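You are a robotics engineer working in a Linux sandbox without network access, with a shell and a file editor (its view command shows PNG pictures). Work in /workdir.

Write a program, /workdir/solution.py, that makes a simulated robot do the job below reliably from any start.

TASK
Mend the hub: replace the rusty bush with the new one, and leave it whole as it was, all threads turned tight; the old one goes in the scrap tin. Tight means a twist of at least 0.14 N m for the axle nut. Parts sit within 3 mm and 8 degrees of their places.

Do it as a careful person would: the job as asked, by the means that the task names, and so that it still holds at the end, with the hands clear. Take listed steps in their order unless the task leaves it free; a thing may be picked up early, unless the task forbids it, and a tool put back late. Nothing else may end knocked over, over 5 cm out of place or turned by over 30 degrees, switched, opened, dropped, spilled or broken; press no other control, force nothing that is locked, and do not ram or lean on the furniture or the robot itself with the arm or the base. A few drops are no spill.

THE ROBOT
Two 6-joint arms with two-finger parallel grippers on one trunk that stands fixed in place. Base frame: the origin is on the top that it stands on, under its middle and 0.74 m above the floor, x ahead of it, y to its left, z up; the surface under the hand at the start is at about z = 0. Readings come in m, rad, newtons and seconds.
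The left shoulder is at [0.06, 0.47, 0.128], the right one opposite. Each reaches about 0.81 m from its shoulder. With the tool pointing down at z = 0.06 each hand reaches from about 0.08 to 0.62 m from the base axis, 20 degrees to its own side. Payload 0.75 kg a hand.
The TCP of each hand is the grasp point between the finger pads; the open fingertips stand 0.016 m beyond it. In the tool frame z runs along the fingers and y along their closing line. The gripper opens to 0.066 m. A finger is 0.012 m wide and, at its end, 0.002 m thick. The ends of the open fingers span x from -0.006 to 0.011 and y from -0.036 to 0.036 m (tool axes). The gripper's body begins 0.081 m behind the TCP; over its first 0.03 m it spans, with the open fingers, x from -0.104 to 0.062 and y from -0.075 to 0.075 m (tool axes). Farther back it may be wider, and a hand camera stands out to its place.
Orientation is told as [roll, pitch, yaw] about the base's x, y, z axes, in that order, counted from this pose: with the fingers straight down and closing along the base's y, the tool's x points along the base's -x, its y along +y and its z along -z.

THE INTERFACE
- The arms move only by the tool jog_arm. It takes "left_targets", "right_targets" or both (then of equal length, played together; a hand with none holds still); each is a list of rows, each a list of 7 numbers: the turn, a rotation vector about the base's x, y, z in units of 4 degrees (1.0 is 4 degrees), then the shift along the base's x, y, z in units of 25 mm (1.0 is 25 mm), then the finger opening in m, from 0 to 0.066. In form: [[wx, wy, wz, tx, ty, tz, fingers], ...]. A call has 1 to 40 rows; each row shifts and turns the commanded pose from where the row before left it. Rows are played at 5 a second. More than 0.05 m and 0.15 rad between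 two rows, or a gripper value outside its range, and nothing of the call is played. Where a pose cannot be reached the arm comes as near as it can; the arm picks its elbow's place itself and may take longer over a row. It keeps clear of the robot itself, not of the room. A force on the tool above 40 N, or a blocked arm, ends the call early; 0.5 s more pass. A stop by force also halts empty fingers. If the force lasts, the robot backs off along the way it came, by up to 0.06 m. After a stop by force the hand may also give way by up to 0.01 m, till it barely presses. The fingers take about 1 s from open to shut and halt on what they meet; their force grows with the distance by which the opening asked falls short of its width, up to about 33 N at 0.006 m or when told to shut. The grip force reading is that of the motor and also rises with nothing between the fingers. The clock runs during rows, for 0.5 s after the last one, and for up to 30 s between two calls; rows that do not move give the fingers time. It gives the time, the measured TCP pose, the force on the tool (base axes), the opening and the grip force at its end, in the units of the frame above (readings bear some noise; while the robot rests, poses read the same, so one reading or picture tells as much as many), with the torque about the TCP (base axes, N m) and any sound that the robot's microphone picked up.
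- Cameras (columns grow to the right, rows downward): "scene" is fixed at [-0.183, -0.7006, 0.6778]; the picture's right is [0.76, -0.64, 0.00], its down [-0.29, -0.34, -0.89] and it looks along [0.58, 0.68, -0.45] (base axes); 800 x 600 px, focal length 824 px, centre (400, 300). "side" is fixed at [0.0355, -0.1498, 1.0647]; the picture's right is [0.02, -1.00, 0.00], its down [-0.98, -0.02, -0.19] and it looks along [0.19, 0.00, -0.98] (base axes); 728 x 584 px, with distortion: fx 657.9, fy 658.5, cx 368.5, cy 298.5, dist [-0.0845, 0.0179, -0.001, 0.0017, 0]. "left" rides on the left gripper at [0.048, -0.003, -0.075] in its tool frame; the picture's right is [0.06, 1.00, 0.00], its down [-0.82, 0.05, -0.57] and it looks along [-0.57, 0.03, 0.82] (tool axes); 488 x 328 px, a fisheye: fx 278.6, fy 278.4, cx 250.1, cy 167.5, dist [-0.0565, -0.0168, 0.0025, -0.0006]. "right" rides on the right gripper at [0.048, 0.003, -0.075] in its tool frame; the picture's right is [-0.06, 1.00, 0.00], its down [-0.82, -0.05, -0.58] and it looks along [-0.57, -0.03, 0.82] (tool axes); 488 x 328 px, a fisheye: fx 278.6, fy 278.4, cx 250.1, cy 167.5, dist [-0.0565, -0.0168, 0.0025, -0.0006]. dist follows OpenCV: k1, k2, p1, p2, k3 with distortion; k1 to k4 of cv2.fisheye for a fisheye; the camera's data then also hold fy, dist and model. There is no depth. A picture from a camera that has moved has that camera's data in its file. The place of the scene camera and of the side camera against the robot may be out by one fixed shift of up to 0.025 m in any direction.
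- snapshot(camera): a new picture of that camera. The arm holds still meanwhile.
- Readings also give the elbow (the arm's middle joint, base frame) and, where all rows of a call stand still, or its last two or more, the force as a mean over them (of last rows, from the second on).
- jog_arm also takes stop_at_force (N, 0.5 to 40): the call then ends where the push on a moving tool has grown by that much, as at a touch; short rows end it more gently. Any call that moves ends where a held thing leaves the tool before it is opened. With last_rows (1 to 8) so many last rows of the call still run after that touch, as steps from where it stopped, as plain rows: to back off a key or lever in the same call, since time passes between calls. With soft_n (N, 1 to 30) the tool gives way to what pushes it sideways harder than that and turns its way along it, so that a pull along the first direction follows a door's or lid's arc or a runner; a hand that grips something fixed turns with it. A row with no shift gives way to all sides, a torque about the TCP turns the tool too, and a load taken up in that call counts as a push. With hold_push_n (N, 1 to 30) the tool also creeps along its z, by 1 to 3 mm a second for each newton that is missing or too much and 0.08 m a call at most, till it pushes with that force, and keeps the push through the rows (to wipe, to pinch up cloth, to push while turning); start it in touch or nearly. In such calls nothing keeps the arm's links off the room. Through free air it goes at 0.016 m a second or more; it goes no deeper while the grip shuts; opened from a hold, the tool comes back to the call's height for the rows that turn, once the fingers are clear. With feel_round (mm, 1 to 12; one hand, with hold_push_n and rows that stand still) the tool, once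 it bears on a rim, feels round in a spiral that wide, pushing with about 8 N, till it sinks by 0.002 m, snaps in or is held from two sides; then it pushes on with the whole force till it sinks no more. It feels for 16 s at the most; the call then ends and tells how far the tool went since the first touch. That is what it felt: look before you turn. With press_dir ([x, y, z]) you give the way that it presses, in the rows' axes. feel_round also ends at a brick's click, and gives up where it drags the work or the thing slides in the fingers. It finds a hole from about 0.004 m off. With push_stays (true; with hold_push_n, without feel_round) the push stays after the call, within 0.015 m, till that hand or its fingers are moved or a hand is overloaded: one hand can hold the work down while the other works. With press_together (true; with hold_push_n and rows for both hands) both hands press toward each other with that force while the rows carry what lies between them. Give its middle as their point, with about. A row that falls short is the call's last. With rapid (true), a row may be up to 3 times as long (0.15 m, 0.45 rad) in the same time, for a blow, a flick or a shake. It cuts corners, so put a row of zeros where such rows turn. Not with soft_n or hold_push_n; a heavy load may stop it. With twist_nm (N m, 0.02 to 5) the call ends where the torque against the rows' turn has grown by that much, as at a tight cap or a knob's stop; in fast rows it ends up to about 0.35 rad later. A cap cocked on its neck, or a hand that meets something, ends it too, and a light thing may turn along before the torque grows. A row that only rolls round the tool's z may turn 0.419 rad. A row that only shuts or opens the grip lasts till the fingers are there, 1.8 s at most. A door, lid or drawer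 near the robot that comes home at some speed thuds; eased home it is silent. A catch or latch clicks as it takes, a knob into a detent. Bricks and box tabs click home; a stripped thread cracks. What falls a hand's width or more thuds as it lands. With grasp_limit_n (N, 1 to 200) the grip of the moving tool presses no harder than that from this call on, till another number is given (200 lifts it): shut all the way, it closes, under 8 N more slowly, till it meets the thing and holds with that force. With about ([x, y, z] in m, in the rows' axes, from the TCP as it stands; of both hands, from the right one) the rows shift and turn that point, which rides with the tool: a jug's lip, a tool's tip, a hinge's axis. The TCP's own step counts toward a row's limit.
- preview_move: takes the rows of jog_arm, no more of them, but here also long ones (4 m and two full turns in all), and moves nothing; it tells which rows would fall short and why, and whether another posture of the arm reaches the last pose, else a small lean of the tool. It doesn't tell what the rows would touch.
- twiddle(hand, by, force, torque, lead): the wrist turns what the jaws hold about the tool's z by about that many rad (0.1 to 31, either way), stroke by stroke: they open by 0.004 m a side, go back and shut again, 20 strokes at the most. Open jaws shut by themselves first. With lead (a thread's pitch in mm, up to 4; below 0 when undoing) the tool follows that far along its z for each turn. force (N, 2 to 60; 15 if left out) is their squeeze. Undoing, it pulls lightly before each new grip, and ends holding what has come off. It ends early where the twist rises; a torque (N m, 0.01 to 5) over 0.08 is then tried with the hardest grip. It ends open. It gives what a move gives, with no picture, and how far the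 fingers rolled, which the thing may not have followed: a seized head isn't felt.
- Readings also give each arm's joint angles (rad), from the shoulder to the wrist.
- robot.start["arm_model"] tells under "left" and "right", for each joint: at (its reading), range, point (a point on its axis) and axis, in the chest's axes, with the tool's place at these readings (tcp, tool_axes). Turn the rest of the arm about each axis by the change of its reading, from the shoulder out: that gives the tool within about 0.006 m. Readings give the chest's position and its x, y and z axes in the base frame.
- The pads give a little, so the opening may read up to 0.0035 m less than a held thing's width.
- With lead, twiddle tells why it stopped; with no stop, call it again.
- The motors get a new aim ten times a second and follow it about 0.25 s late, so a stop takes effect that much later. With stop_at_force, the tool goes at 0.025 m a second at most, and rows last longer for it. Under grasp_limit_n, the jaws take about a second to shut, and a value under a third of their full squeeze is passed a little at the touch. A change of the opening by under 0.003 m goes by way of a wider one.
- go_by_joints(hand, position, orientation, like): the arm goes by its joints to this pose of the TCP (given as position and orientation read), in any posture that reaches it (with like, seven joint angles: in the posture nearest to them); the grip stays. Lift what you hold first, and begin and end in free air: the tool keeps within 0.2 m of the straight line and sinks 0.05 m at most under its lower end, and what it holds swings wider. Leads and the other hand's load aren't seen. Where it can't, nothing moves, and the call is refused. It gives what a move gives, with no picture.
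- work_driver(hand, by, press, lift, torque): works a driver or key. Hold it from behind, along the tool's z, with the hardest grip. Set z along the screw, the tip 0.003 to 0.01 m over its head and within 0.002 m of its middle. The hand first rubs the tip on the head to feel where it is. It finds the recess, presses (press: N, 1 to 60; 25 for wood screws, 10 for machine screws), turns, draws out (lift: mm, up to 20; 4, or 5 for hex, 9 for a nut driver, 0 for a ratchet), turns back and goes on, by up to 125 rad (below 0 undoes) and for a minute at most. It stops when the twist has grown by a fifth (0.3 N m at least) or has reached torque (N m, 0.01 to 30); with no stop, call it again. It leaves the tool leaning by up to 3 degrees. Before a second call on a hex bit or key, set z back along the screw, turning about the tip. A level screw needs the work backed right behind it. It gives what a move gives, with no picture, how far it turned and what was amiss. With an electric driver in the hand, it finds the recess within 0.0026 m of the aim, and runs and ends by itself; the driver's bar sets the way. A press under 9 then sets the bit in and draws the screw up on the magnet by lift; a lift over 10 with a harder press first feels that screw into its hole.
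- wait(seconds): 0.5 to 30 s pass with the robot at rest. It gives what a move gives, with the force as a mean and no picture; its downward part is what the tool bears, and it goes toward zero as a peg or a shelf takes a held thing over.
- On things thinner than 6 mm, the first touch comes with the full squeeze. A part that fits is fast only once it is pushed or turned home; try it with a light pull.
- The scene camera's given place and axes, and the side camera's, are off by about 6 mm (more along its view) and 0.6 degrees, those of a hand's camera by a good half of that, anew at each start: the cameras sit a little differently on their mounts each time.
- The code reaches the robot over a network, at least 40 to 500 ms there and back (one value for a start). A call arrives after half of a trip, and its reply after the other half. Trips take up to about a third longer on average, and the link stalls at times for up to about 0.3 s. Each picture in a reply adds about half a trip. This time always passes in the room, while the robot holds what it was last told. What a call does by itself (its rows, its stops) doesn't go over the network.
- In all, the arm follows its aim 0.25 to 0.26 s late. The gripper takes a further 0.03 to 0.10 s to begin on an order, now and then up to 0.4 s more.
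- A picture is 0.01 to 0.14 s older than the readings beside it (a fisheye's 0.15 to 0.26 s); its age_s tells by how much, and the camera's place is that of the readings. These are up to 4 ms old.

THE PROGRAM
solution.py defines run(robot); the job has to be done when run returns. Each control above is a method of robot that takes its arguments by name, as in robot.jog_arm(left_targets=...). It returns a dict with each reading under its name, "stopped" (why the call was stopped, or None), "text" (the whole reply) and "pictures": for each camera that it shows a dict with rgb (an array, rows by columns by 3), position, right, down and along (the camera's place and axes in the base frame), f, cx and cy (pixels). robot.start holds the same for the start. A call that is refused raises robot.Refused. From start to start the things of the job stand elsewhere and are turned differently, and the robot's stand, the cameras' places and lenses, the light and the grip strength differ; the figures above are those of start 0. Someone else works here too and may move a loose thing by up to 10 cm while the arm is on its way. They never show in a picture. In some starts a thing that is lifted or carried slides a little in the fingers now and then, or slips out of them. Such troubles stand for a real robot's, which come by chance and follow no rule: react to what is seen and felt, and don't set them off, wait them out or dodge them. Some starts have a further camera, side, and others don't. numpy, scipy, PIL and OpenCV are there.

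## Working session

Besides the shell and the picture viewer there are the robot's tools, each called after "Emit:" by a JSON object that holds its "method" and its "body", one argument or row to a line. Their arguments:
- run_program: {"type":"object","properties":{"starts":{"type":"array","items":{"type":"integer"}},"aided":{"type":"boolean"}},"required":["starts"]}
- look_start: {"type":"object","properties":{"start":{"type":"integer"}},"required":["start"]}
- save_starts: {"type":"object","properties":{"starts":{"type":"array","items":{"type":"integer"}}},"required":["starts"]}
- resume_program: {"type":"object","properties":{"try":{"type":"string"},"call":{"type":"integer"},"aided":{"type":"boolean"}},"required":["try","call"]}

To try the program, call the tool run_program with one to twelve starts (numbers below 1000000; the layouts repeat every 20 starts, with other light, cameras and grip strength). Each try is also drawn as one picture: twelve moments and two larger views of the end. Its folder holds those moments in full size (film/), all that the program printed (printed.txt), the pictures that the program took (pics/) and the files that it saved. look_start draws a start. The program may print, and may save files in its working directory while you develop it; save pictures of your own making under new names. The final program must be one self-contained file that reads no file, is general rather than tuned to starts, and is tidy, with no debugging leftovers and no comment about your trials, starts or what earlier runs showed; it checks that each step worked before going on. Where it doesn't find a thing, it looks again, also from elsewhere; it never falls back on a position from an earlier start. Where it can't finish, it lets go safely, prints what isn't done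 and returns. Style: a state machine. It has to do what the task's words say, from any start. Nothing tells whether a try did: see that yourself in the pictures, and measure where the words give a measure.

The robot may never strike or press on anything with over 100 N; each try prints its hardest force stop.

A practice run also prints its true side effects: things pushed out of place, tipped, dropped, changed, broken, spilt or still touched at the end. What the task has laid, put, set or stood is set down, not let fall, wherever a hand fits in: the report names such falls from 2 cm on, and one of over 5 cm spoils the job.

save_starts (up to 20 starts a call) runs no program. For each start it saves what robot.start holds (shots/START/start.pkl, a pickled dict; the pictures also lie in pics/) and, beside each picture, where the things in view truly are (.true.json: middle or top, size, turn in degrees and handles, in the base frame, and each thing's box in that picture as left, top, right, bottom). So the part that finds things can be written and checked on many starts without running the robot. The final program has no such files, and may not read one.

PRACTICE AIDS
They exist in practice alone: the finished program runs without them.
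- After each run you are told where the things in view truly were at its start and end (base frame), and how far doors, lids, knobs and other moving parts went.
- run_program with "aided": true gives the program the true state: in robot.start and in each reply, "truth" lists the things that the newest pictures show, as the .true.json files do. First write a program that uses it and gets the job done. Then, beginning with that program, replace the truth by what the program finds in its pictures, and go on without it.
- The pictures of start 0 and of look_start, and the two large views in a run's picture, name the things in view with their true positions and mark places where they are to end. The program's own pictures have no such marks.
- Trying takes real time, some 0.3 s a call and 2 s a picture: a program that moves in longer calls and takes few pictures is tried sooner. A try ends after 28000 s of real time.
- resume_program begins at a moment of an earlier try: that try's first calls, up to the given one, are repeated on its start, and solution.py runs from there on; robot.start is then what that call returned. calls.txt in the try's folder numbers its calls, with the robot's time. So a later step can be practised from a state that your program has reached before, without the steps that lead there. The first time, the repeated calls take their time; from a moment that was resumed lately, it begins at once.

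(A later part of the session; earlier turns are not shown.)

```bash
cd /workdir && cat src/c_parts.py
```

```text
class Part:
    """A loose part, with its frame in the middle of its top face.

    pose is where it was last known to be, and seated tells that this is its place on the hub.
    spot is where it is to be put down, and missed lists the places where a hand came for it in vain.
    """

    boss = 0.0
    period = None
    entry = AXLE_TOP
    stretch = 0.955
    lean = 26
    room = 0.055
    lying_yaws, lying_leans = (0,), range(38, -32, -4)

    def __init__(self, name, face, top, width, height, depth):
        self.name, self.top, self.width, self.height, self.depth = name, top, width, height, depth
        self.radius = width / 2
        self.face, self.end = Shape(face), Shape(face + [(circle(width / 2, -height, 36), 'foot', 'foot', 0)])
        self.barrel, self.side = (barrel_shape(width / 2, height, kind) for kind in ('foot', 'side'))
        self.pinch = np.array([0.003, 0, TIP - 0.004])
        self.pose, self.seated, self.spot, self.missed = None, False, None, []

    @property
    def opening(self):
        """How wide the fingers open to go round it."""
        return self.width + (0.008 if self.pose.askew else 0.014 if self.pose.lies else 0.02)

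    def hull(self):
        return np.vstack([circle(self.radius, z, 16)[0] for z in (0, -self.height)])

    def middle(self, fit):
        return fit.p - fit.R[:, 2] * self.height / 2

    def summit(self, fit):
        return max(fit.place(self.hull())[:, 2].max(), fit.p[2] + self.boss)

    def rise(self, fit):
        """How far it has to go up from this pose on its seat to be clear."""
        return self.entry + HOVER - fit.p[2] + self.height

    def standing(self, spot, yaw=0.0):
        return Fit(spot + UP * self.height, about_z(yaw))

    def along(self, middle, axis):
        """Its pose with the top face toward axis."""
        R = about_z(heading(axis)) @ turn([0, np.arccos(axis[2]), 0]) @ about_z(np.pi / 2)
        return Fit(middle + axis * self.height / 2, R)

    def lying(self, spot, yaw):
        return self.along(spot + UP * self.width / 2, toward(yaw))

    def ends(self, fit, ahead):
        """The two ways to tell how it lies, with either end as its top; first the end that faces a hand coming this way."""
        ends = [self.along(self.middle(fit), fit.R[:, 2] * side) for side in (1, -1)]
        return sorted(ends, key=lambda end: end.R[:, 2] @ toward(ahead))

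    def resting(self, fit):
        """The nearest pose in which it stands or lies level."""
        if fit.lies:
            return self.along(self.middle(fit), toward(heading(fit.R[:, 2])))
        return self.standing(self.middle(fit) - UP * self.height / 2, fit.yaw)

    def hold(self, yaw, lean):
        """Its pose in a tool that takes it from above, turned against it by yaw."""
        R = tool_axes(yaw, lean)
        below = 0.004 * np.cos(lean) + 0.005 * abs(np.sin(lean))
        return Fit(UP * (self.boss - self.depth + below) - R @ self.pinch, R).inverse()

    def lying_hold(self, yaw, lean):
        """Its pose in a tool that takes it as it lies; at a yaw of 0 the camera faces its top."""
        pose, R = self.lying(np.zeros(3), np.pi), tool_axes(yaw, lean)
        pinch = np.array([-self.height / 6 * np.cos(yaw), 0, self.width / 2 - 0.002])
        return Fit(pinch - R @ self.pinch, R).inverse() @ pose

    def spins(self):
        """The turns about its axis that make no difference on the hub."""
        return np.arange(-180, 180, 10) * DEG

    def aspects(self, fit, ahead):
        """Ways to look at it, best first: its pose, with the yaw and slant of the hand if these matter."""
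        if not fit.lies:
            return [(fit, ())]
        return [(end, (heading(-end.R[:, 2]) + yaw * DEG, 0 if yaw else 20 * DEG))
                for yaw in self.lying_yaws[:2] for end in self.ends(fit, ahead)]

    def coloured(self, view, fit):
        """Whether the colour at this pose may be its own."""
        return True

    def locate(self, view, guess, radius, depth=0.007, tilt=0.015):
        """The best fit of its face within radius of the guess, and up to depth nearer or farther."""
        sight = guess.p - view.p
        reach = int(radius / np.linalg.norm(sight) * view.focal[0]) + 1
        if guess.lies:
            shape, spins = self.end if guess.faces(view) else self.side, np.arange(-3, 4) * 8 * DEG
        else:
            shape, spins = self.face, np.arange(-0.4, 0.5, 0.2) * self.period if self.period else [0.0]
        rough = [best(slide(view, shape, guess.shifted(unit(sight) * farther).spun(spin), reach) for spin in spins)
                 for farther in (-depth, 0, depth)]
        return best(fit_shape(view, shape, fit, FINE, 0.005, tilt, 0.15 if len(spins) > 1 else tilt) for fit in rough)

    def in_hand(self, view, tool, hold):
        """Its pose in the fingers. Distance and tilt show poorly, so they stay unless it has clearly slid or tipped."""
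        def seen(tip, reach):
            guess = slide(view, self.face, tool @ Fit(hold.p, turn([0, tip, 0]) @ hold.R), reach)
            return fit_shape(view, self.face, guess, FINE, 0.003, 0.01, 0.05)

        held, fit = tool @ hold, seen(0, 8)
        kept = Fit(view.p + unit(fit.p - view.p) * np.linalg.norm(held.p - view.p), held.R, fit.share)
        slid = np.linalg.norm(kept.p - held.p) > 1.5 * MM
        if slid or fit.share < 0.8:
            other = best(seen(tip, 22) for tip in np.arange(-6, 7) * 5 * DEG)
            moved = np.linalg.norm(np.cross(other.p - held.p, unit(held.p - view.p))) > 1.5 * MM
            if (moved or other.R[:, 2] @ held.R[:, 2] < np.cos(8 * DEG)) and other.share > fit.share + 0.15:
                return other
        return fit if slid else kept

    def sits(self, view, seat):
        """Whether the picture shows it on its seat."""
        fit = self.locate(view, seat, 0.004)
        note('seated', self.name, round(fit.share, 2), change(fit, seat))
        aside = apart(view.on_level(view.project(fit.p), seat.p[2]), seat.p)
        return fit.share > 0.8 and aside < 0.0035 and fit.p[2] < seat.p[2] + 0.004

    def scan(self, view, level, centre, radius, count=6):
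        """The likeliest standing and lying poses of the part on a level within radius of centre."""
        rows, columns = view.clear.shape
        tiles = np.stack(np.meshgrid(np.arange(20, columns, 40), np.arange(20, rows, 40)), -1).reshape(-1, 2)
        standing, lying = [], []
        for tile in tiles[view.ray(tiles)[:, 2] < -0.45]:
            spot = view.on_level(tile, level)
            if (apart(spot, centre) < radius + 0.1 * np.linalg.norm(spot - view.p)
                    and view.clear[tile[1] - 20:tile[1] + 20, tile[0] - 20:tile[0] + 20].any()):
                standing.append(slide(view, self.face, self.standing(spot), 20))
                lying += [slide(view, self.barrel, self.lying(spot, heading(view.p - spot) + yaw), 20, 2)
                          for yaw in np.arange(-90, 90, 15) * DEG]
        standing, lying = (distinct([fit for fit in fits if apart(fit.p, centre) < radius], count)
                           for fits in (standing, lying))
        return [self.locate(view, fit, 0.002) for fit in standing], lying


class Nut(Part):
    period = np.pi / 3
    stretch = 0.978
    lying_leans = (4, 8, 0, 12, 16, 20, -4, -8)

    def __init__(self):
        face = [(hexagon(0.01047, 0, shares=np.linspace(0.2, 0.8, 6)), 'rim', 'rim', 0),
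                (circle(0.006, 0, 24, side=-1), 'flat', 'bores', 0)]
        super().__init__('axle nut', face, NUT_FREE + 0.011, 0.019, 0.011, 0.008)
        self.radius, self.pinch[0], self.side = 0.011, 0.0, self.end
        self.walls = Shape([(hexagon(0.01097, z, shares=np.linspace(0.15, 0.85, 8)), 'foot', name, 0)
                            for z, name in ((0.0012, 'rim'), (-0.0094, 'foot'))]
                           + [(circle(0.0063, 0.0009, 24), 'foot', 'bore', 0)])

    def lying_hold(self, yaw, lean):
        """Its corners give no grip, so the fingertips go behind it, to tip it over."""
        R = tool_axes(yaw, lean)
        return Fit(np.array([0.023 + 0.012 * np.tan(lean), 0, 0.007]) - R[:, 2] * TIP, R).inverse() @ self.lying(np.zeros(3), np.pi)

    def on_axle(self, view, axle):
        """Its height and turn on the axle, from the edges that face the camera."""
        heights = np.arange(NUT_SEAT - 0.001, NUT_FREE + 0.004, 0.0005) + self.height
        rough = [best(slide(view, self.walls, Fit(at_height(axle, z), about_z(yaw)), 0)
                      for z, yaw in product(band, np.arange(0, self.period, 5 * DEG))) for band in np.array_split(heights, 5)]
        return best(fit_shape(view, self.walls, fit, FINE[1:], 0.0003, 0.005, 0.1, 0.002) for fit in rough)

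    def sits(self, view, seat):
        """Its brass shows against the grey of the boss."""
        fit = self.on_axle(view, seat.p)
        brass = tint(ring_colour(view, fit.p - UP * 0.005, 0.01), ring_colour(view, at_height(seat.p, BOSS_TOP), 0.0155))
        note('seated nut', round(fit.share, 2), round(brass, 2), change(fit, seat))
        return fit.share > 0.45 and brass > 0.33


class Spacer(Part):
    def __init__(self):
        face = [(circle(0.01084, 0, 36), 'rim', 'rim', 0), (circle(0.0067, 0, 24, side=-1), 'flat', 'bores', 0)]
        super().__init__('spacer', face, NUT_SEAT, 0.022, 0.014, 0.010)

    def sits(self, view, seat):
        """Its wall shows dark against the boss."""
        wall, boss = ring_colour(view, seat.p - UP * 0.009, 0.011), ring_colour(view, at_height(seat.p, BOSS_TOP), 0.0155)
        note('seated spacer', round(wall.sum() / boss.sum(), 2))
        return wall.sum() < 0.72 * boss.sum()


class Bush(Part):
    """Where the fingers have no room at its sides, a lying bush is taken from end to end."""

    entry = BUSH_TOP
    lying_yaws = (0, 90, 15, -15, 75, 105)

    def __init__(self, name, face):
        super().__init__(name, face, BUSH_TOP, 0.026, 0.024, 0.0085)

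    def stuck(self, view, seat):
        """Its pose if the picture shows it askew in the mouth of its socket."""
        rough = [self.along(at_height(seat.p, HUB_TOP + 0.004), toward(yaw) * np.sin(tilt) + UP * np.cos(tilt))
                 for yaw, tilt in product(np.arange(0, 360, 15) * DEG, (0.25, 0.45, 0.7, 0.95))]
        rough = distinct([slide(view, self.end, fit, 10) for fit in rough if fit.faces(view)], 6, 0)
        fit = best(fit_shape(view, self.end, fit, FINE, 0.003, 0.1, 0.1) for fit in rough)
        note('stuck', round(fit.share, 2), round(fit.tilt / DEG))
        least = max(0.72, self.locate(view, seat, 0.002, 0.002).share + 0.1)
        return fit if fit.askew and fit.faces(view) and fit.share > least and apart(fit.p, seat.p) > 0.003 else None

    def coloured(self, view, fit):
        """Lying, the two bushes differ only in the colour of their walls."""
        red, green, _ = view.colours(view.project(grid(self.middle(fit) + UP * 0.012, 0.006, 0.002))).T + 10
        return not fit.lies or (np.percentile(green / red, 75) < 0.8) == isinstance(self, RustyBush)


class NewBush(Bush):
    def __init__(self):
        super().__init__('new bush', [(circle(0.01145, 0, 36), 'flat', 'rim', 1),
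                                      (circle(0.00675, 0, 36, side=-1), 'flat', 'bores', 1)])


class RustyBush(Bush):
    def __init__(self):
        super().__init__('rusty bush', [(circle(0.0125, 0, 36), 'rim', 'rim', 0),
                                        (circle(0.00505, 0, 16, side=-1), 'flat', 'bores', 0)])

    def sits(self, view, seat):
        return rust(view, seat.p) > 0.12


class Sprocket(Part):
    """Its frame lies in the middle of its plate's top; it is taken by its boss."""

    boss = BOSS_TOP - PLATE
    lean = 34
    room = 0.03

    def __init__(self):
        super().__init__('sprocket', [(circle(0.069, 0, 36), 'rim', 'rim', 0)], PLATE, 0.042, 0.026, 0.011)
        self.radius = 0.069

    def hull(self):
        return np.vstack([circle(radius, z, count)[0] for radius, z, count in (
            (0.069, -0.007, 36), (0.05, -0.007, 24), (0.04, -0.026, 20), (0.02, -0.026, 12))] + [-UP * 0.026])

    def spins(self):
        return [0.0]

    def resting(self, fit):
        return fit if fit.tilt > 2.5 * DEG else super().resting(fit)

    def locate(self, view, guess, radius, depth=None, tilt=None):
        return find_sprocket(view, guess, radius, 20 * DEG, 45 * DEG)

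    def in_hand(self, view, tool, hold):
        return find_sprocket(view, tool @ hold, 0.008, 20 * DEG, 15 * DEG)

    def sits(self, view, seat):
        fit = self.locate(view, seat, 0.008)
        note('seated sprocket', round(fit.share, 2), change(fit, seat))
        return (fit.share > SURE and apart(fit.p, seat.p) < 0.012 and abs(fit.p[2] - seat.p[2]) < 0.008
                and abs(wrap(fit.yaw - seat.yaw)) < 6 * DEG)

    def scan(self, view, level, centre, radius, count=3):
        places = grid(at_height(centre, level + self.height), radius, 0.005)
        score = toothed(view, places, np.eye(3)[None], 2.5)
        rough = distinct([Fit(places[k], np.eye(3), score[k]) for k in np.argsort(-score)[:400]], count, 0.04)
        return [self.locate(view, fit, 0.015) for fit in rough], []


def distinct(fits, count, spacing=0.015):
    """The best fits that lie apart from each other."""
    chosen = []
    for fit in sorted(fits, key=lambda fit: -fit.share):
        if len(chosen) < count and all(apart(fit.p, other.p) > spacing for other in chosen):
            chosen.append(fit)
    return chosen


def find_bare_hub(view, guess, shape, radius, play):
    """The best fit of the bare hub within radius of the guess; play tells how far off its angles may be."""
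    sight = guess.p - view.p
    reach = int(radius / np.linalg.norm(sight) * view.focal[0]) + 1
    rough = [best(slide(view, shape, Fit(guess.p + sight * height / sight[2], guess.R @ about_z(spin)), reach, 1 + reach // 20)
                  for spin in (-play, 0, play)) for height in np.arange(-3, 4) * 0.003]
    return best(fit_shape(view, shape, fit, ((4, None),) + FINE, tilt=play, spin=play, anchor=Fit(fit.p, guess.R))
                for fit in rough + [guess])


def ring_colour(view, centre, radius):
    """The colour on that side of a level ring which faces the camera."""
    P, N, _ = circle(radius, 0, 36)
    near = N @ unit(at_height(view.p - centre, 0)) > 0.3
    return np.median(view.colours(view.project(centre + P[near])), 0) + 10


def tint(colour, grey):
    """How much blue a colour lacks against red, as a share; grey tells the colour cast."""
    return float(1 - colour[2] / colour[0] * grey[0] / grey[2])


def rust(view, top):
    """How brown the face of a bush shows against the hub round it."""
    return tint(ring_colour(view, top, 0.0095), ring_colour(view, at_height(top, HUB_TOP), 0.016))


def is_red(colours):
    red, green, blue = np.moveaxis(colours, -1, 0)
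    return (red > 1.35 * green + 12) & (green - blue < 0.22 * (red - green))


def tin_outline(margin):
    corners = np.array([(1, 1, 0), (-1, 1, 0), (-1, -1, 0), (1, -1, 0)]) * (np.array([0.055, 0.0425, 0]) + margin)
    return polygon(corners, np.linspace(0.2, 0.8, 5))[0]


def redness(view):
    red = is_red(cv2.GaussianBlur(view.image, (0, 0), 1)) & view.clear
    return cv2.GaussianBlur(red.astype(np.float32), (0, 0), 1.5)


def tin_scores(view, red, places, yaw, least):
    """How well the red tin suits each place; less than the share least of its rim in view counts against it."""
    a, b = (view.project(tin_outline(margin) @ about_z(yaw).T + places[:, None]) for margin in (-0.007, 0.007))
    seen = view.sees(a) & view.sees(b)
    gain = (view.colours(a, red) - view.colours(b, red)) * seen
    return gain.sum(1) / np.maximum(seen.sum(1), least * seen.shape[1])


def find_tin(view, least):
    """The pose of the red tin's rim, if the picture shows about the share least of it."""
    red = redness(view)
    _, _, sizes, middles = cv2.connectedComponentsWithStats((red > 0.5).astype(np.uint8))
    fits = []
    for middle in middles[1:][(sizes[1:, 4] > 800) & (view.ray(middles[1:])[:, 2] < -0.6)]:
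        places = grid(view.on_level(middle, TIN_TOP), 0.03, 0.004)
        for yaw in np.arange(0, 180, 7.5) * DEG:
            score = tin_scores(view, red, places, yaw, least)
            fits.append(Fit(places[score > score.max() - 0.02].mean(0), about_z(yaw), score.max()))
    return best(fits) if fits and best(fits).share > 0.72 else None


def holds_rust(view, tin):
    """Whether a patch inside the tin shows brown against its red."""
    inside = grid(-UP * 0.012, 0.046, 0.002)
    uv = view.project(tin.place(inside[np.abs(inside[:, 1]) < 0.035]))
    red, green, blue = view.colours(uv[view.sees(uv)], cv2.GaussianBlur(view.image, (0, 0), 1)).T + 10
    brown = (green - blue) / red
    note('brown', np.sum(brown > np.median(brown) + 0.075))
    return np.sum(brown > np.median(brown) + 0.075) > 45


def bare_places(view, centre, radius):
    """Places round centre where the picture shows bare ground within radius, and how doubtful each of them is."""
    step = 0.003
    places = grid(at_height(centre, BOARD / 2), 0.18, step)
    size = int(round(np.sqrt(len(places))))
    uv = view.project(places).reshape(size, size, 2)
    colours = view.colours(uv, cv2.GaussianBlur(view.image, (0, 0), 1))
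    shade = cv2.GaussianBlur(np.log(np.maximum(colours, 0) + 20), (0, 0), 0.7)
    busy = np.hypot(cv2.Sobel(shade, -1, 1, 0), cv2.Sobel(shade, -1, 0, 1)).max(2)
    busy[~view.sees(uv) | is_red(colours)] = 9
    busy[[0, -1]] = busy[:, [0, -1]] = 9
    near, wide = (cv2.dilate(busy, cv2.getStructuringElement(cv2.MORPH_ELLIPSE, (2 * int(r / step) + 1,) * 2)).ravel()
                  for r in (radius, radius + 0.025))
    return places[near < 0.8], (np.maximum(near, 0.3) + 0.4 * np.clip(wide, 0.5, 1.5))[near < 0.8]
```

```bash
cd /workdir && cat src/d_arm.py src/e_bench.py
```

```text
BODY = np.array([(x, y, z) for x in np.linspace(-0.11, 0.068, 15) for y in np.linspace(-0.08, 0.08, 13) for z in (-0.076, -0.111)]
                + [(x, y, z) for x, z in ((0.05, -0.068), (0.066, -0.06), (0.08, -0.08)) for y in np.linspace(-0.021, 0.021, 5)])


def hand_points(opening):
    """Points on the fingers, the gripper's body and its camera, in tool axes."""
    fingers = [(x, side * (opening / 2 + y), TIP - h) for h in np.linspace(0, 0.09, 16) for side in (-1, 1)
               for x in np.linspace(-0.002 - 0.29 * h, 0.009 + 0.21 * h, 6) for y in (0.065 * h, 0.002 + 0.39 * h)]
    return np.vstack([fingers, BODY])


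class Arm:
    """One arm. Poses given to it and told by it are true ones: its readings, corrected by what its camera sees.

    Each joint sags under the arm's weight and sticks within a band round its command. The arm keeps track of the
    commanded pose (aim) and leads each joint by its sag, by its friction and by a bias that it learns as it moves.
    """

    FRICTION = np.array([0.002, 0.0115, 0.006, 0.003, 0.003, 0.003])

    def __init__(self, rig, name):
        self.rig, self.name = rig, name
        self.kin = Kinematics(rig.state, name)
        self.side = np.sign(self.kin.shoulder[1])
        self.home = Fit([0.28, 0.4 * self.side, 0.25], tool_axes(0))
        self.offsets, self.shift, self.bias = np.zeros(6), np.zeros(3), np.zeros(6)
        self.opening = OPEN
        self.aim = self.read()
        self.part = self.hold = None
        self.update()
        self.mount = self.find_mount(View(rig.state['pictures'][name]))

    def value(self, key):
        return self.rig.state[self.name + '_' + key]

    def read(self):
        return Fit(self.value('position'), Rotation.from_euler('xyz', self.value('orientation')).as_matrix() @ FINGERS_DOWN)

    def update(self):
        """Joints and true pose from the newest readings."""
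        q, read = np.array(self.value('joint angles'))[self.kin.used], self.read()
        error, J = self.kin.error(q, read.p, read.R)
        weighted = J.T * [30, 30, 30, 1, 1, 1]
        self.q = q + np.linalg.solve(weighted @ J + np.eye(6), weighted @ error)
        self.tool = self.pose(self.q)
        self.gap = self.value('finger_gap')

    def pose(self, q):
        p, R, _ = self.kin.forward(q + self.offsets)
        return Fit(p + self.shift, R)

    def joints(self, pose, near=None):
        """The joint readings for a true pose; None if it is out of reach."""
        q = self.kin.inverse(pose.p - self.shift, pose.R, None if near is None else near + self.offsets)
        if q is not None and np.all((q - self.offsets > self.kin.low) & (q - self.offsets < self.kin.high)):
            return q - self.offsets
        return None

    def stretch(self, pose):
        return self.kin.stretch(pose.p - self.shift, pose.R)

    def within_reach(self, pose, stretch=0.975):
        """The pose, leaning outward about its fingertips as far as it takes to reach it."""
        axis = np.cross(toward(self.kin.bearing(pose.p)), UP)
        tip = pose.place(UP * TIP)
        for lean in np.arange(0, 45, 0.5) * DEG:
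            R = turn(axis * lean) @ pose.R
            leaning = Fit(tip - R[:, 2] * TIP, R)
            if self.stretch(leaning) <= stretch and self.joints(leaning) is not None:
                break
        return leaning

    def points(self):
        """Points on the hand and on what it holds, in tool axes."""
        if self.part:
            return np.vstack([hand_points(self.part.width), self.hold.place(self.part.hull())])
        return hand_points(self.opening)

    def find_mount(self, view):
        return fit_mount(view, self.read().inverse() @ Fit(view.p, view.R), self.gap)

    def look(self):
        """A new picture, with the camera where it truly is as far as known, and the fingers masked."""
        view = View(self.rig.call('snapshot', camera=self.name)['pictures'][self.name])
        if self.mount.share < 0.88 and self.opening == OPEN:
            self.mount = best([self.mount, self.find_mount(view)])
        self.register(view)
        view.clear &= ~finger_mask(view, self.tool, self.gap)
        return view

    def register(self, view):
        camera = self.tool @ self.mount
        view.p, view.R = camera.p, camera.R

    def correct(self, seen, true):
        """Take over the correction under which a thing seen at one pose lies at its true pose."""
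        tool = true @ seen.inverse() @ self.tool
        for _ in range(3):
            error, J = self.kin.error(self.q + self.offsets, tool.p, tool.R)
            spread = J[3:].T * np.array([1, 1, 0.3, 1, 1, 1])[:, None]
            self.offsets = self.offsets + spread @ np.linalg.solve(J[3:] @ spread, error[3:])
        self.shift = tool.p - self.kin.forward(self.q + self.offsets)[0]
        self.update()

    def play(self, poses, step=0.145, **options):
        """Command these poses (as read, not corrected) in rows that turn by step at most; tells whether all were played."""
        way = [self.aim]
        for pose in poses:
            last = way[-1]
            swing, shift = turn_vector(pose.R @ last.R.T), pose.p - last.p
            count = int(max(np.linalg.norm(swing) / step, np.linalg.norm(shift) / 0.045)) + 1
            way += [Fit(last.p + shift * share, turn(swing * share) @ last.R) for share in np.arange(1, count + 1) / count]
        for first in range(0, len(way) - 1, 40):
            chain = way[first:first + 41]
            rows = [np.r_[turn_vector(b.R @ a.R.T) / (4 * DEG), (b.p - a.p) / 0.025, self.opening].tolist()
                    for a, b in zip(chain, chain[1:])]
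            reply = self.rig.call('jog_arm', **{self.name + '_targets': rows}, **options)
            short = bool(reply['stopped']) or 'out of reach' in reply['text']
            self.aim = self.command(self.q) if short else chain[-1]
            if self.part and not self.holds(self.part):
                raise Setback(f'the {self.part.name} slipped out')
            if short:
                return False
        return True

    def holds(self, part):
        return self.gap > part.width - 0.005

    def go_home(self):
        """Go by the joints, which makes the commanded pose known."""
        angles = Rotation.from_matrix(self.home.R @ FINGERS_DOWN).as_euler('xyz')
        self.rig.call('go_by_joints', hand=self.name, position=self.home.p.tolist(), orientation=angles.tolist())
        self.aim = self.home

    def sag(self, q):
        p, R, _ = self.kin.forward(q)
        return np.array([0, 0.0025 - 0.043 * apart(p - 0.12 * R[:, 2], self.kin.shoulder), -0.008, 0, 0, 0]) + self.bias

    def command(self, q, lead=0):
        """The commanded pose under which the joints come to these readings."""
        return Fit(*self.kin.forward(q + self.sag(q) + lead)[:2])

    def slack(self):
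        """How far the joints' friction can keep the tool from its height."""
        return max(self.FRICTION[1] * apart(self.tool.p, self.kin.shoulder), 0.005)

    def follow(self, path, free=True):
        """Run through these joint readings, each joint led by its friction, and leave each in the middle of its band."""
        steps = np.diff(np.vstack([self.q, path]), axis=0)
        leads = np.sign(steps) * (np.abs(steps).sum(0) > 0.001) * self.FRICTION
        commands = [(self.q, leads[0]), *zip(path, leads)] + [(path[-1], leads[-1])] * 2 + [(path[-1], 0)]
        done = self.play([self.command(q, lead) for q, lead in commands])
        if free and not done:
            raise Setback(f'the {self.name} arm was stopped')
        if free:
            self.learn((path[-1] - self.q) * (leads[-1] != 0))
        return done

    def learn(self, miss):
        """Put a miss of the joints down partly to their bias, partly to an error in the aim."""
        causes = np.hstack([np.eye(6), 0.25 * np.linalg.pinv(self.kin.forward(self.q)[2])[:, :3]])
        step = 0.3 * np.linalg.pinv(causes) @ miss
        self.bias = np.clip(self.bias + step[:6], -0.02, 0.02)
        self.aim = self.aim.shifted(-0.25 * step[6:])

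    def line(self, q, pose, speed):
        """Joint readings along the straight line from q to a pose, about speed apart."""
        goal = self.joints(pose)
        if goal is None:
            raise Setback(f'the {self.name} arm cannot reach {np.round(pose.p, 3)}')
        first, swing = self.pose(q).p, np.abs(goal - q)
        count = int(max(np.linalg.norm(pose.p - first) / speed, swing.sum() / 0.2, swing.max() / 0.1)) + 1
        path = []
        for share in np.arange(1, count + 1) / count:
            between = q + (goal - q) * share
            straight = self.joints(Fit(first + (pose.p - first) * share, self.pose(between).R), between)
            path.append(between if straight is None else straight)
        return path

    def move(self, *poses, speed=0.025, free=True):
        path = [self.q]
        for pose in poses:
            path += self.line(path[-1], pose, speed)
        return self.follow(np.array(path[1:]), free)

    def nudge(self, pose):
        """A small correction that leaves the stiff shoulder alone and lets the tool tip a little instead."""
        error, J = self.kin.error(self.q + self.offsets, pose.p - self.shift, pose.R)
        weight = np.array([1, 1, 1, 0.03, 0.03, 0.05])
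        J[:, 1] = 0
        self.follow((self.q + np.linalg.lstsq(J * weight[:, None], error * weight, rcond=1e-6)[0])[None])

    def rise(self, height):
        self.move(self.within_reach(self.tool.shifted(UP * height)), speed=0.01, free=False)

    def near(self, pose, within):
        return (apart(self.tool.p, pose.p) < within and abs(self.tool.p[2] - pose.p[2]) < 1.5 * within
                and np.linalg.norm(turn_vector(pose.R @ self.tool.R.T)) < 1.5 * DEG)

    def settle(self, pose, within=0.8 * MM, tries=5):
        for _ in range(tries):
            if self.near(pose, within):
                return
            if self.near(pose, 2.5 * MM):
                self.nudge(pose)
            else:
                self.move(pose, speed=0.015)

    @property
    def upthrust(self):
        return self.value('contact_force')[2]

    @property
    def rolled(self):
        """The last joint's angle, anticlockwise from above."""
        return -self.kin.roll_sign * self.q[5]

    @property
    def twist(self):
        """The torque with which the tool turns its hold clockwise from above."""
        return -float(self.read().R[:, 2] @ self.value('torque'))

    def roll(self, angle, step=0.4, **options):
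        """Turn the last joint alone, anticlockwise from above; tells whether it went all the way."""
        return self.play([Fit(self.aim.p, self.aim.R @ about_z(-angle * share)) for share in (0.5, 1)], step, **options)

    def fingers(self, opening):
        self.opening = float(np.clip(opening, 0, OPEN))
        self.play([self.aim] * 2)


class Rig:
    """The robot with its newest readings."""

    def __init__(self, robot):
        self.robot = robot
        self.state = dict(robot.start)
        self.left, self.right = Arm(self, 'left'), Arm(self, 'right')

    def call(self, control, **arguments):
        try:
            reply = getattr(self.robot, control)(**arguments)
        except self.robot.Refused as refusal:
            raise Setback(f'{control} was refused: {refusal}') from refusal
        self.state.update(reply)
        self.left.update()
        self.right.update()
        return reply


def fence(frame, length, width, radius, top):
    """The four sides of a rectangle round a frame's origin, as obstacles."""
    corners = frame.place(np.array([(1, 1, 0), (1, -1, 0), (-1, -1, 0), (-1, 1, 0)]) * [length, width, 0] / 2)
    return [(a, b, radius, top) for a, b in zip(corners, np.roll(corners, 1, 0))]


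class Bench:
    """What is known about the things on the bench, and which poses of a hand they allow."""

    def __init__(self):
        self.parts = Nut(), Spacer(), Sprocket(), RustyBush(), NewBush()
        self.nut, self.spacer, self.sprocket, self.rusty, self.bush = self.parts
        self.hub = self.tin = self.socket = None

    def bush_seat(self, k):
        return Fit(at_height(self.hub.place(seat_of(k)), BUSH_TOP), self.hub.R)

    def seat(self, part):
        if part.entry == BUSH_TOP:
            return self.bush_seat(self.socket)
        return Fit(at_height(self.hub.p, part.top), self.hub.R)

    def obstacles(self, without):
        """Upright slabs with round ends, as (one end, other end, radius, top)."""
        columns, fences = [(np.zeros(3), 0.07, 0.25)], []
        if self.hub:
            fences += fence(self.hub, 0.116, 0.116, 0.012, STAND_TOP)
            columns += [(self.hub.p, radius, top) for radius, top in (
                (0.066, 0.078), (0.057, HUB_TOP), (0.016, BUSH_TOP), (0.006, AXLE_TOP))]
            columns += [(self.bush_seat(k).p, 0.013, BUSH_TOP) for k in range(4) if k != self.socket]
        if self.tin:
            fences += fence(self.tin, 0.106, 0.082, 0.004, 0.024 if self.tin in without else 0.046)
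        for part in self.parts:
            if part.pose and part not in without:
                middle, summit = part.middle(part.pose), part.summit(part.pose)
                columns += [(middle, part.radius, summit - part.boss), (middle, part.width / 2, summit)]
        return fences + [(p, p, radius, top) for p, radius, top in columns]

    def overlap(self, points, margin, without=()):
        """How far the points would have to rise to be over all that lies within margin."""
        depth = -1.0
        for a, b, radius, top in self.obstacles(without):
            along, offset = (b - a)[:2], points[:, :2] - a[:2]
            share = np.clip(offset @ along / (along @ along + 1e-12), 0, 1)
            near = np.linalg.norm(offset - share[:, None] * along, axis=1) < radius + margin
            depth = max(depth, (top - points[near, 2]).max(initial=-1))
        return depth

    def in_tin(self, part):
        x, y, _ = np.abs(self.tin.inverse().place(at_height(part.middle(part.pose), TIN_TOP)))
        return x < 0.055 and y < 0.042

    def has_room(self, part, fit):
        """Whether the part can be where it seems to be, with nothing else known to be there."""
        foot = max(fit.place(part.hull())[:, 2].min() + 0.005, STAND_TOP + 0.001)
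        return NEAR < fit.p[0] < FAR and (part is self.sprocket or fit.askew
                                          or self.overlap(at_height(part.middle(fit), foot)[None], 0.003, [part]) < 0)

    def is_clear(self, part, tool, margin):
        """Whether the hand is clear at this pose, both open and shut on the part.

        With no margin it may graze things, and the fingers' backs may nudge the tin aside.
        """
        without = [part] + [self.tin] * (margin <= 0)
        return tool.place(BODY)[:, 2].min() > 0.022 and all(
            self.overlap(tool.place(hand_points(opening)), min(margin, most), without) < -0.001
            for opening, most in ((part.opening, MARGIN), (part.width, 0.003)))

    def allows(self, arm, part, tool, lift, stretch, margin=MARGIN):
        """Whether the arm reaches a pose and the one so far over it, with the hand clear."""
        over = tool.shifted(UP * lift)
        return (max(arm.stretch(tool), arm.stretch(over)) < stretch and self.is_clear(part, tool, margin)
                and arm.joints(tool.shifted(UP * -0.02)) is not None and arm.joints(over) is not None)

    def spin(self, arm, part, pose, hold, spins, lift):
        """The pose, turned by one of the spins so that the arm can put the part there; None if none will do."""
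        bearing = arm.kin.bearing(pose.p)
        for spin in sorted(spins, key=lambda spin: abs(wrap((pose @ hold.inverse()).yaw + spin - np.pi - bearing))):
            if self.allows(arm, part, (pose.spun(spin) @ hold.inverse()).shifted(UP * 0.005), lift - 0.005, part.stretch):
                return pose.spun(spin)
        return None

    def lift_height(self, part):
        """How far the part has to go straight up from where it is."""
        if part.pose.p[2] > HUB_TOP and apart(part.pose.p, self.seat(part).p) < 0.01:
            return max(part.rise(part.pose), 0.015)
        return 0.03

    def hold(self, arm, part, for_hub, leans=None, margin=MARGIN):
        """The most upright way to take the part where it stands, that also serves at its seat if asked; or None."""
        ahead = arm.kin.bearing(part.pose.p) - part.pose.yaw
        ways = [(yaw, lean) for yaw in np.arange(0, 2 * np.pi - 0.01, part.period or 10 * DEG)
                for lean in np.array(leans or range(-20, part.lean + 1, 2)) * DEG]
        seat = self.seat(part)
        for yaw, lean in sorted(ways, key=lambda way: max(way[1], -1.3 * way[1]) + 0.1 * abs(wrap(way[0] - ahead))):
            hold = part.hold(yaw, lean)
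            if self.allows(arm, part, part.pose @ hold.inverse(), self.lift_height(part), part.stretch - 0.003, margin) and (
                    not for_hub or self.spin(arm, part, seat, hold, part.spins(), part.rise(seat) + 0.004)):
                return hold
        return None

    def lying_hold(self, arm, part, margin):
        """The best way to get at the lying part, which also settles what end counts as its top; or None."""
        ends = part.ends(part.pose, arm.kin.bearing(part.pose.p))
        ways = [(rank + 4 * (end is ends[1]), way, end) for end in ends
                for rank, way in enumerate(product(part.lying_yaws, part.lying_leans))]
        for _, (yaw, lean), end in sorted(ways, key=lambda way: way[0]):
            hold = part.lying_hold(yaw * DEG, lean * DEG)
            if self.allows(arm, part, end @ hold.inverse(), 0.04, part.stretch, margin):
                part.pose = end
                return hold
        return None

    def putting(self, arm, spot, tilts=None):
        """The held part's pose on the spot: tipped as asked; else upright, or so that it rights itself.

        Failing that a lying part is laid down across the arm, from where it can be stood up.
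        """
        part = arm.part
        axis = unit(np.cross(UP, arm.hold.R[2]) + 1e-9)
        for tilt in tilts or [0, 8, 16, 24, 30] + [90] * part.pose.lies:
            pose = Fit(spot, turn(axis * tilt * DEG))
            pose = pose.shifted(at_height(spot - part.middle(pose), spot[2] - pose.place(part.hull())[:, 2].min()))
            spins = np.arange(0, 360, 10) * DEG
            across = np.abs(wrap(heading(pose.R[:, 2]) + spins - arm.kin.bearing(spot), np.pi)) > 45 * DEG
            pose = self.spin(arm, part, pose, arm.hold, spins[across | (tilt < 90)], 0.03)
            if pose:
                return pose
        raise Setback(f'the {arm.name} arm cannot put the {part.name} down there')

    def viewpoint(self, arm, point, distance, yaw=None, slant=0.0):
        """A pose of the tool that shows the point from about that distance, leaning by about slant; or None."""
        aside = (10 if arm.part else 22) * DEG
        sight = np.array([-np.sin(aside), 0, np.cos(aside)])
        for farther in np.arange(0, 0.15, 0.02):
            for lean in sorted(np.arange(-35, 50, 5) * DEG, key=lambda lean: abs(lean - slant)):
                R = tool_axes(arm.kin.bearing(point) if yaw is None else yaw, lean)
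                pose = Fit(point - R @ (arm.mount.p + sight * (distance + farther)), R)
                points = pose.place(arm.points())
                if (arm.stretch(pose) < 0.95 and apart(pose.p, arm.kin.shoulder) > 0.2 and points[:, 2].min() > 0.105
                        and arm.joints(pose) is not None and self.overlap(points, 0.015, [arm.part]) < -0.012):
                    return pose
        return None

    def route(self, arm, goal):
        """Poses that lead to the goal over everything between, and no higher. A held part is carried low."""
        points = arm.points()
        way = [arm.tool] + [arm.pose(q) for q in arm.line(arm.q, goal, 0.02)]
        needed = []
        for pose in way:
            if arm.part:
                pose = Fit(at_height(pose.p, min(arm.tool.p[2], goal.p[2])), pose.R)
            for _ in range(2):
                placed = pose.place(points)
                rise = max(0, self.overlap(placed, 0.02, [arm.part]) + 0.015, 0.06 - placed[:, 2].min())
                pose = arm.within_reach(pose.shifted(UP * rise))
            needed.append(pose.p[2])
        needed = np.max([needed[:1] + needed[:-1], needed, needed[1:] + needed[-1:]], axis=0)
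        heights = np.minimum(np.maximum.accumulate(needed), np.maximum.accumulate(needed[::-1])[::-1])
        return [arm.within_reach(Fit(at_height(pose.p, z), pose.R)) for pose, z in zip(way, heights)] + [goal]

    def free_spot(self, arms, part, view, centre):
        """The place near centre that these arms reach, where the picture shows bare ground and nothing known is near."""
        places, doubt = bare_places(view, centre, part.radius * 0.6 + 0.014)
        usable = (places[:, 0] > 0.15) & (places[:, 0] < 0.44 - part.radius)
        usable &= np.linalg.norm((places - self.hub.p)[:, :2], axis=1) > 0.095 + part.radius + part.room
        for arm in arms:
            usable &= np.abs(np.linalg.norm((places - arm.kin.shoulder)[:, :2], axis=1) - 0.395) < 0.155
        for other in self.parts:
            if other is not part and other.spot is not None:
                usable &= np.linalg.norm((places - other.spot)[:, :2], axis=1) > other.radius + part.radius + 0.04
        cost = doubt + 1.5 * np.linalg.norm((places - centre)[:, :2], axis=1)
        for k in np.argsort(cost):
            if usable[k] and self.overlap(places[k:k + 1], part.radius + part.room, [part]) <= 0:
                return places[k]
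        return None
```

```bash
cd /workdir && cat src/f_hands.py
```

```text
class Eyes(Bench):
    """Moving about and looking."""

    def __init__(self, robot):
        super().__init__()
        self.rig = Rig(robot)
        self.arms = self.left, self.right = self.rig.left, self.rig.right

    def nearest_arms(self, point):
        return sorted(self.arms, key=lambda arm: apart(arm.kin.shoulder, point))

    def other(self, arm):
        return self.left if arm is self.right else self.right

    def send_home(self, arm):
        if apart(arm.tool.p, arm.home.p) > 0.06 or arm.tool.p[2] < arm.home.p[2] - 0.06:
            arm.move(*self.route(arm, arm.home))

    def travel(self, arm, goal):
        self.send_home(self.other(arm))
        if apart(arm.tool.p, goal.p) < 0.012 and np.linalg.norm(turn_vector(goal.R @ arm.tool.R.T)) < 0.2:
            arm.move(goal, speed=0.015)
        else:
            arm.move(*self.route(arm, goal))

    def look(self, arm):
        """A picture; it tells anew how a held part sits in the fingers, and then leaves that part out."""
        view = arm.look()
        part = arm.part
        if part:
            fit = part.in_hand(view, arm.tool, arm.hold)
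            note('in hand', part.name, round(fit.share, 2), change(fit, arm.tool @ arm.hold))
            if fit.share > SURE - 0.1:
                arm.hold = arm.tool.inverse() @ fit
            arm.hold.share = fit.share
            view.cover((arm.tool @ arm.hold).place(part.hull()))
        return view

    def look_at(self, arm, point, distance, *way):
        """A picture of the point; empty fingers open wide to be out of its way."""
        if not arm.part:
            arm.opening = OPEN
        pose = self.viewpoint(arm, point, distance, *way)
        if not pose:
            raise Setback(f'the {arm.name} arm cannot look at {np.round(point, 2)}')
        self.travel(arm, pose)
        return self.look(arm)

    def sight_hub(self, arm, view, close=True):
        """Correct the arm, and the picture's place, by where the picture shows the hub."""
        radius = 0.006 if close else 0.025
        if self.sprocket.seated:
            true = self.hub
            seen = find_sprocket(view, true, radius, (2 if close else 6) * DEG, 12 * DEG)
        else:
            true = Fit(at_height(self.hub.p, BUSH_TOP), self.hub.R)
            empty = None if self.rusty.seated or self.bush.seated else self.socket
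            shape = hub_shape(self.socket if self.rusty.seated else None, empty)
            seen = find_bare_hub(view, true, shape, radius, 0.008 if close else 0.04)
        note('hub', round(seen.share, 2), change(seen, true))
        if seen.share < SURE - 0.05 * (not close):
            if close:
                return self.sight_hub(arm, view, False)
            raise Setback('the hub does not show as it should')
        arm.correct(seen, true)
        arm.register(view)
        return view

    def look_at_hub(self, arm):
        return self.look_at(arm, at_height(self.hub.p, PLATE), 0.17)

    def visit_hub(self, arm):
        return self.sight_hub(arm, self.look_at_hub(arm), close=False)

    def check_seat(self, arm, part):
        """Look whether the part sits on the hub, and tell the picture."""
        view = self.look_at_hub(arm)
        if part is not self.sprocket:
            self.sight_hub(arm, view, close=False)
        part.seated = part.sits(view, self.seat(part))
        if part.seated:
            part.pose = self.seat(part)
        return view

    def recognise(self, part, view, guess, radius):
        """Whether the picture shows the part near the guess; notes its pose if so."""
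        fit = part.locate(view, guess, radius)
        note('recognise', part.name, round(fit.share, 2), change(fit, guess))
        sideways = fit.lies and not fit.faces(view)
        stayed = part.pose and apart(fit.p, part.pose.p) < 0.005
        rivals = [] if sideways or stayed or part is self.sprocket else {self.nut, self.spacer, self.bush} - {part}
        if (fit.share < SURE - 0.1 * sideways or not self.has_room(part, fit) or not part.coloured(view, fit)
                or any(other.locate(view, fit, 0.002).share > fit.share + 0.05 for other in rivals)):
            return False
        part.pose = fit if fit.askew else part.resting(fit)
        return True

    def confirm(self, part, guess):
        """Whether a close look at the guess shows the part; best from where nothing stands in between."""
        looks = []
        for arm in self.nearest_arms(guess.p):
            for end, way in part.aspects(guess, arm.kin.bearing(guess.p)):
                pose = self.viewpoint(arm, end.p, 0.18, *way)
                if pose:
                    looks.append((self.overlap(np.linspace(end.p, pose.place(arm.mount.p), 40), 0, [part]) > 0, arm, end, way))
        if not looks or sum(apart(guess.p, place) < 0.015 for place in part.missed) > 1:
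            return False
        _, arm, end, way = min(looks, key=lambda look: look[0])
        return self.recognise(part, self.look_at(arm, end.p, 0.18, *way), end, 0.015)

    def sweep(self, centre, distance, arms=None):
        """Pictures of the bench with the points that they aim at: at centre, then farther and farther round it."""
        points = [np.array([x, y, BOARD / 2]) for x in (0.18, 0.36) for y in np.arange(-0.42, 0.43, 0.14)]
        points.sort(key=lambda p: apart(p, centre) + 0.2 * (self.nearest_arms(p) != self.nearest_arms(centre)))
        for point in [at_height(centre, BOARD / 2)] + points:
            arm = (arms or self.nearest_arms(point))[0]
            if self.viewpoint(arm, point, distance):
                yield point, self.look_at(arm, point, distance)

    def pick_out(self, part, view, level, centre, radius):
        """Whether one of the likely things in the picture turns out to be the part."""
        if level < HUB_TOP and part is not self.sprocket:
            view.cover(np.vstack([circle(0.057, z, 24, self.hub.p)[0] for z in (0.04, HUB_TOP)] + [at_height(self.hub.p, AXLE_TOP)]))
        standing, lying = part.scan(view, level, centre, radius)
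        note('scan', np.round(centre, 2), [(np.round(f.p, 3), round(float(f.share), 2)) for f in standing + lying])
        likely = [distinct([fit for fit in fits if fit.share > least and self.has_room(part, fit) and part.coloured(view, fit)], 2, 0.025)
                  for fits, least in ((standing, SURE - 0.05), (lying, 0.3))]
        return any(self.confirm(part, fit) for fit in distinct(sum(likely, []), 3, 0))

    def find_on_hub(self, part):
        """Whether a lost part turns up on its seat or elsewhere on the hub."""
        view = self.check_seat(self.nearest_arms(self.hub.p)[0], part)
        stuck = isinstance(part, Bush) and part.stuck(view, self.seat(part))
        if stuck:
            part.pose, part.seated = stuck, False
        return stuck or part.seated or self.pick_out(part, view, PLATE if self.sprocket.seated else HUB_TOP, self.hub.p, 0.07)

    def find(self, part):
        """Look for a loose part where it was, then farther and farther round there."""
        last = part.pose
        centre = last.p if last else self.hub.p + [-0.1, 0.16, 0]
        if not (last and self.confirm(part, last)
                or apart(centre, self.hub.p) < 0.1 and self.find_on_hub(part)
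                or any(self.pick_out(part, view, BOARD / 2, point, 0.17) for point, view in self.sweep(centre, 0.25))):
            part.missed.clear()
            raise Setback(f'the {part.name} is nowhere to be seen')
        if part is self.sprocket and not part.seated and abs(wrap(part.pose.yaw - last.yaw)) > np.pi / 2:
            part.pose = part.pose.spun(np.pi)

    def find_tin(self, arm):
        """Look for the tin, and tell the picture that shows it. A held part hides some of it."""
        least = 0.45 if arm.part else 0.7
        for point, view in self.sweep(self.tin.p if self.tin else self.hub.p + [-0.03, 0.2, 0], 0.27, [arm]):
            tin = find_tin(view, least)
            if tin and apart(tin.p, point) > 0.015:
                view = self.look_at(arm, tin.p, 0.27)
                tin = find_tin(view, least)
            if tin:
                self.tin = tin
                note('tin', tin.p, round(tin.yaw / DEG))
                return view
        raise Setback('the scrap tin is nowhere to be seen')

    def choose_spot(self, arm, part, for_both=False):
        """Look for bare ground to park the part on, where this arm or both arms reach it; else keep the spot it has."""
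        centres = [self.hub.p + [x, y * arm.side, 0] for x, y in ((-0.06, 0.24), (-0.12, 0.1), (-0.06, 0.36))]
        for centre in centres * (not for_both) + [(0.19, 0.0)]:
            centre = at_height(centre, BOARD / 2)
            spot = self.free_spot(self.arms if for_both else [arm], part, self.look_at(arm, centre, 0.34), centre)
            note('spot', part.name, spot)
            if spot is not None:
                part.spot = spot
                return
        if for_both or part.spot is None or self.overlap(part.spot[None], part.radius + 0.02, [part]) > 0:
            raise Setback(f'there is no room to park the {part.name}')


class Hands(Eyes):
    """Taking and putting."""

    def close_in(self, arm, part, hold):
        """Bring the open fingers round the part, by sight."""
        arm.fingers(part.opening)
        grip = part.pose @ hold.inverse()
        over = UP * (part.summit(part.pose) + 0.008 - grip.place(UP * TIP)[2])
        self.travel(arm, grip.shifted(over))
        for _ in range(4):
            view = arm.look()
            if part.seated:
                self.sight_hub(arm, view)
            elif not self.recognise(part, view, part.pose, 0.012):
                part.missed.append(part.pose.p)
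                raise Setback(f'the {part.name} is no longer where it was')
            grip = part.pose @ hold.inverse()
            if arm.near(grip.shifted(over), 3 * MM):
                break
            arm.move(grip.shifted(over), speed=0.015)
        arm.move(grip, speed=0.006)
        arm.settle(grip, 1 * MM, 3)

    def shut_on(self, arm, part):
        arm.fingers(0)
        least, most = (-0.0048, 0.0045) if part.pose.lies else (-0.0035, 0.001)
        if not least < arm.gap - part.width < most:
            raise Setback(f'the fingers did not shut on the {part.name}')

    def lift(self, arm, part):
        """Lift the gripped part clear; tells whether it came."""
        grip = arm.tool
        arm.part, arm.hold = part, grip.inverse() @ part.pose
        arm.hold.p[1] -= part.middle(arm.hold)[1]
        for height, lag in ((0.01, 0.008), (self.lift_height(part), 0.012)):
            arm.move(grip.shifted(UP * height), speed=0.006, free=False)
            note('lift', round((grip.p[2] + height - arm.tool.p[2]) * 1000, 1), arm.value('contact_force'))
            if arm.tool.p[2] < grip.p[2] + height - lag or part is self.nut and arm.upthrust < -10:
                arm.move(grip, speed=0.006, free=False)
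                arm.part = None
                return False
        part.seated = False
        self.look(arm)
        return True

    def grab(self, arm, part, hold):
        if part.seated or part is self.sprocket and part.pose.p[2] < HUB_TOP:
            self.visit_hub(arm)
        self.close_in(arm, part, hold)
        self.shut_on(arm, part)
        if not self.lift(arm, part):
            raise Setback(f'the {part.name} does not come')

    def tip_over(self, arm, part, hold):
        """Draw the fingertips over a lying part from behind, so that it falls on the end that faces the camera."""
        self.close_in(arm, part, hold)
        arm.fingers(0.004)
        way = part.pose.R[:, 2]
        arm.move(arm.tool.shifted(way * 0.022 + UP * 0.008), speed=0.004, free=False)
        arm.rise(0.025)
        part.pose = part.standing(part.pose.p + way * 0.01 - UP * part.width / 2)
        self.find(part)

    def stand_up(self, part):
        """Take a lying part with the hand leaning one way, and put it down with the hand leaning the other way."""
        if self.in_tin(part):
            self.recognise(part, self.find_tin(self.left), part.pose, 0.02)
        for margin, arm in product((MARGIN, 0, -0.003), self.nearest_arms(part.pose.p)):
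            hold = self.lying_hold(arm, part, margin) if part.pose.lies else self.hold(arm, part, False, range(-54, 27, 4), margin)
            if hold and part is self.nut:
                return self.tip_over(arm, part, hold)
            if hold:
                self.choose_spot(arm, part)
                self.grab(arm, part, hold)
                return self.park(arm)
        raise Setback(f'no arm can take the lying {part.name}')

    def pass_over(self, arm, part):
        """Have this arm bring the part within reach of the other."""
        hold = self.hold(arm, part, False)
        if not hold:
            raise Setback(f'no arm can take the {part.name}')
        self.choose_spot(arm, part, for_both=True)
        self.grab(arm, part, hold)
        self.park(arm)

    def take(self, part, arms, for_hub=False):
        """Take the part with that of these arms which has to lean least, and tell which."""
        for _ in range(5):
            if part.pose.lies or part.pose.askew:
                self.stand_up(part)
                continue
            ways = [(arm, hold) for arm in arms for hold in [self.hold(arm, part, for_hub)] if hold]
            if not ways:
                self.pass_over(self.other(arms[0]), part)
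                continue
            arm, hold = max(ways, key=lambda way: round(way[1].tilt, 2))
            if part.pose.p[2] < HUB_TOP:
                part.spot = part.pose.p - UP * part.height
            self.grab(arm, part, hold)
            return arm
        raise Setback(f'the {part.name} does not get into a good place for taking')

    def lower(self, arm, goal, beyond):
        """Go straight down till something bears the hand, or so far beyond the goal; tells the height over the goal."""
        slack = arm.slack()
        for height in np.arange(arm.tool.p[2] - goal.p[2], -beyond - 2 * slack, -0.6 * slack)[1:]:
            done = arm.move(goal.shifted(UP * height), speed=0.005, free=False)
            if not done or arm.tool.p[2] - goal.p[2] - height > slack or arm.upthrust > 10:
                break
        arm.move(arm.tool.shifted(UP * 0.001), free=False)
        note('lowered', change(arm.tool, goal))
        return arm.tool.p[2] - goal.p[2]

    def let_go(self, arm):
        part = arm.part
        part.pose = part.resting(arm.tool @ arm.hold)
        arm.part = None
        arm.fingers(part.width + 0.016)
        arm.rise(part.summit(part.pose) + 0.012 - arm.tool.place(UP * TIP)[2])

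    def hover(self, arm, spot, height, tilts=None):
        """Bring the held part so high over the spot, and look."""
        self.travel(arm, (self.putting(arm, spot, tilts) @ arm.hold.inverse()).shifted(UP * height))
        return self.look(arm)

    def set_down(self, arm, spot, tilts=None, beyond=0.03):
        self.hover(arm, spot, 0.022, tilts)
        goal = self.putting(arm, spot, tilts) @ arm.hold.inverse()
        height = self.lower(arm, goal, beyond)
        if height > 0.012:
            height = self.lower(arm, goal, beyond)
        if not -0.03 < height < 0.019:
            raise Setback(f'the {arm.part.name} found no footing')
        self.let_go(arm)

    def park(self, arm):
        part = arm.part
        self.set_down(arm, part.spot)
        if not self.recognise(part, arm.look(), part.pose, 0.012):
            self.find(part)

    def line_up(self, arm, pose, over):
        """Bring the held part over this pose on the hub, by sight; tells the tool's pose that puts it there."""
        for _ in range(4):
            view = self.look(arm)
            goal = pose @ arm.hold.inverse()
            if arm.hold.share <= SURE - 0.1 or not self.is_clear(arm.part, goal.shifted(UP * 0.005), -0.002):
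                raise Setback(f'the {arm.part.name} does not sit well in the fingers')
            if arm.part is not self.sprocket:
                self.sight_hub(arm, view)
            if arm.near(goal.shifted(over), 1.5 * MM):
                break
            arm.settle(goal.shifted(over), tries=2)
        arm.settle(goal.shifted(over))
        return goal

    def insert(self, arm):
        """Put the held part on its seat and let go. Where it stands up on an edge, try a little aside or turned."""
        part = arm.part
        over = UP * part.rise(self.seat(part))
        seat = aim = self.spin(arm, part, self.seat(part), arm.hold, part.spins(), over[2])
        if not seat:
            raise Setback(f'the {part.name} is held the wrong way for its seat')
        self.travel(arm, (seat @ arm.hold.inverse()).shifted(over))
        outward = about_z(arm.kin.bearing(seat.p))
        for attempt, aside in enumerate(((-2, 0), (2, 0), (0, 2), (0, -2), (-4, 0), (4, 0), (0, 0))):
            goal = self.line_up(arm, aim, over)
            height = self.lower(arm, goal, 0.004)
            if height < 0.007 and part is not self.sprocket:
                view = self.look(arm)
                if self.sprocket.seated:
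                    self.sight_hub(arm, view)
                height = part.summit(arm.tool @ arm.hold) - seat.p[2]
                note('seen height', round(height * 1000, 1))
            if height < 0.005:
                self.let_go(arm)
                part.pose, part.seated = seat, True
                return
            arm.move(goal.shifted(over), speed=0.008, free=False)
            if part is self.sprocket and height < 0.03:
                aim = Fit(aim.p, seat.R).spun((-1) ** attempt * (attempt // 2 + 1) * 3 * DEG)
            else:
                aim = seat.shifted(outward[:, :2] @ aside * MM)
        raise Setback(f'the {part.name} does not go onto its seat')
```

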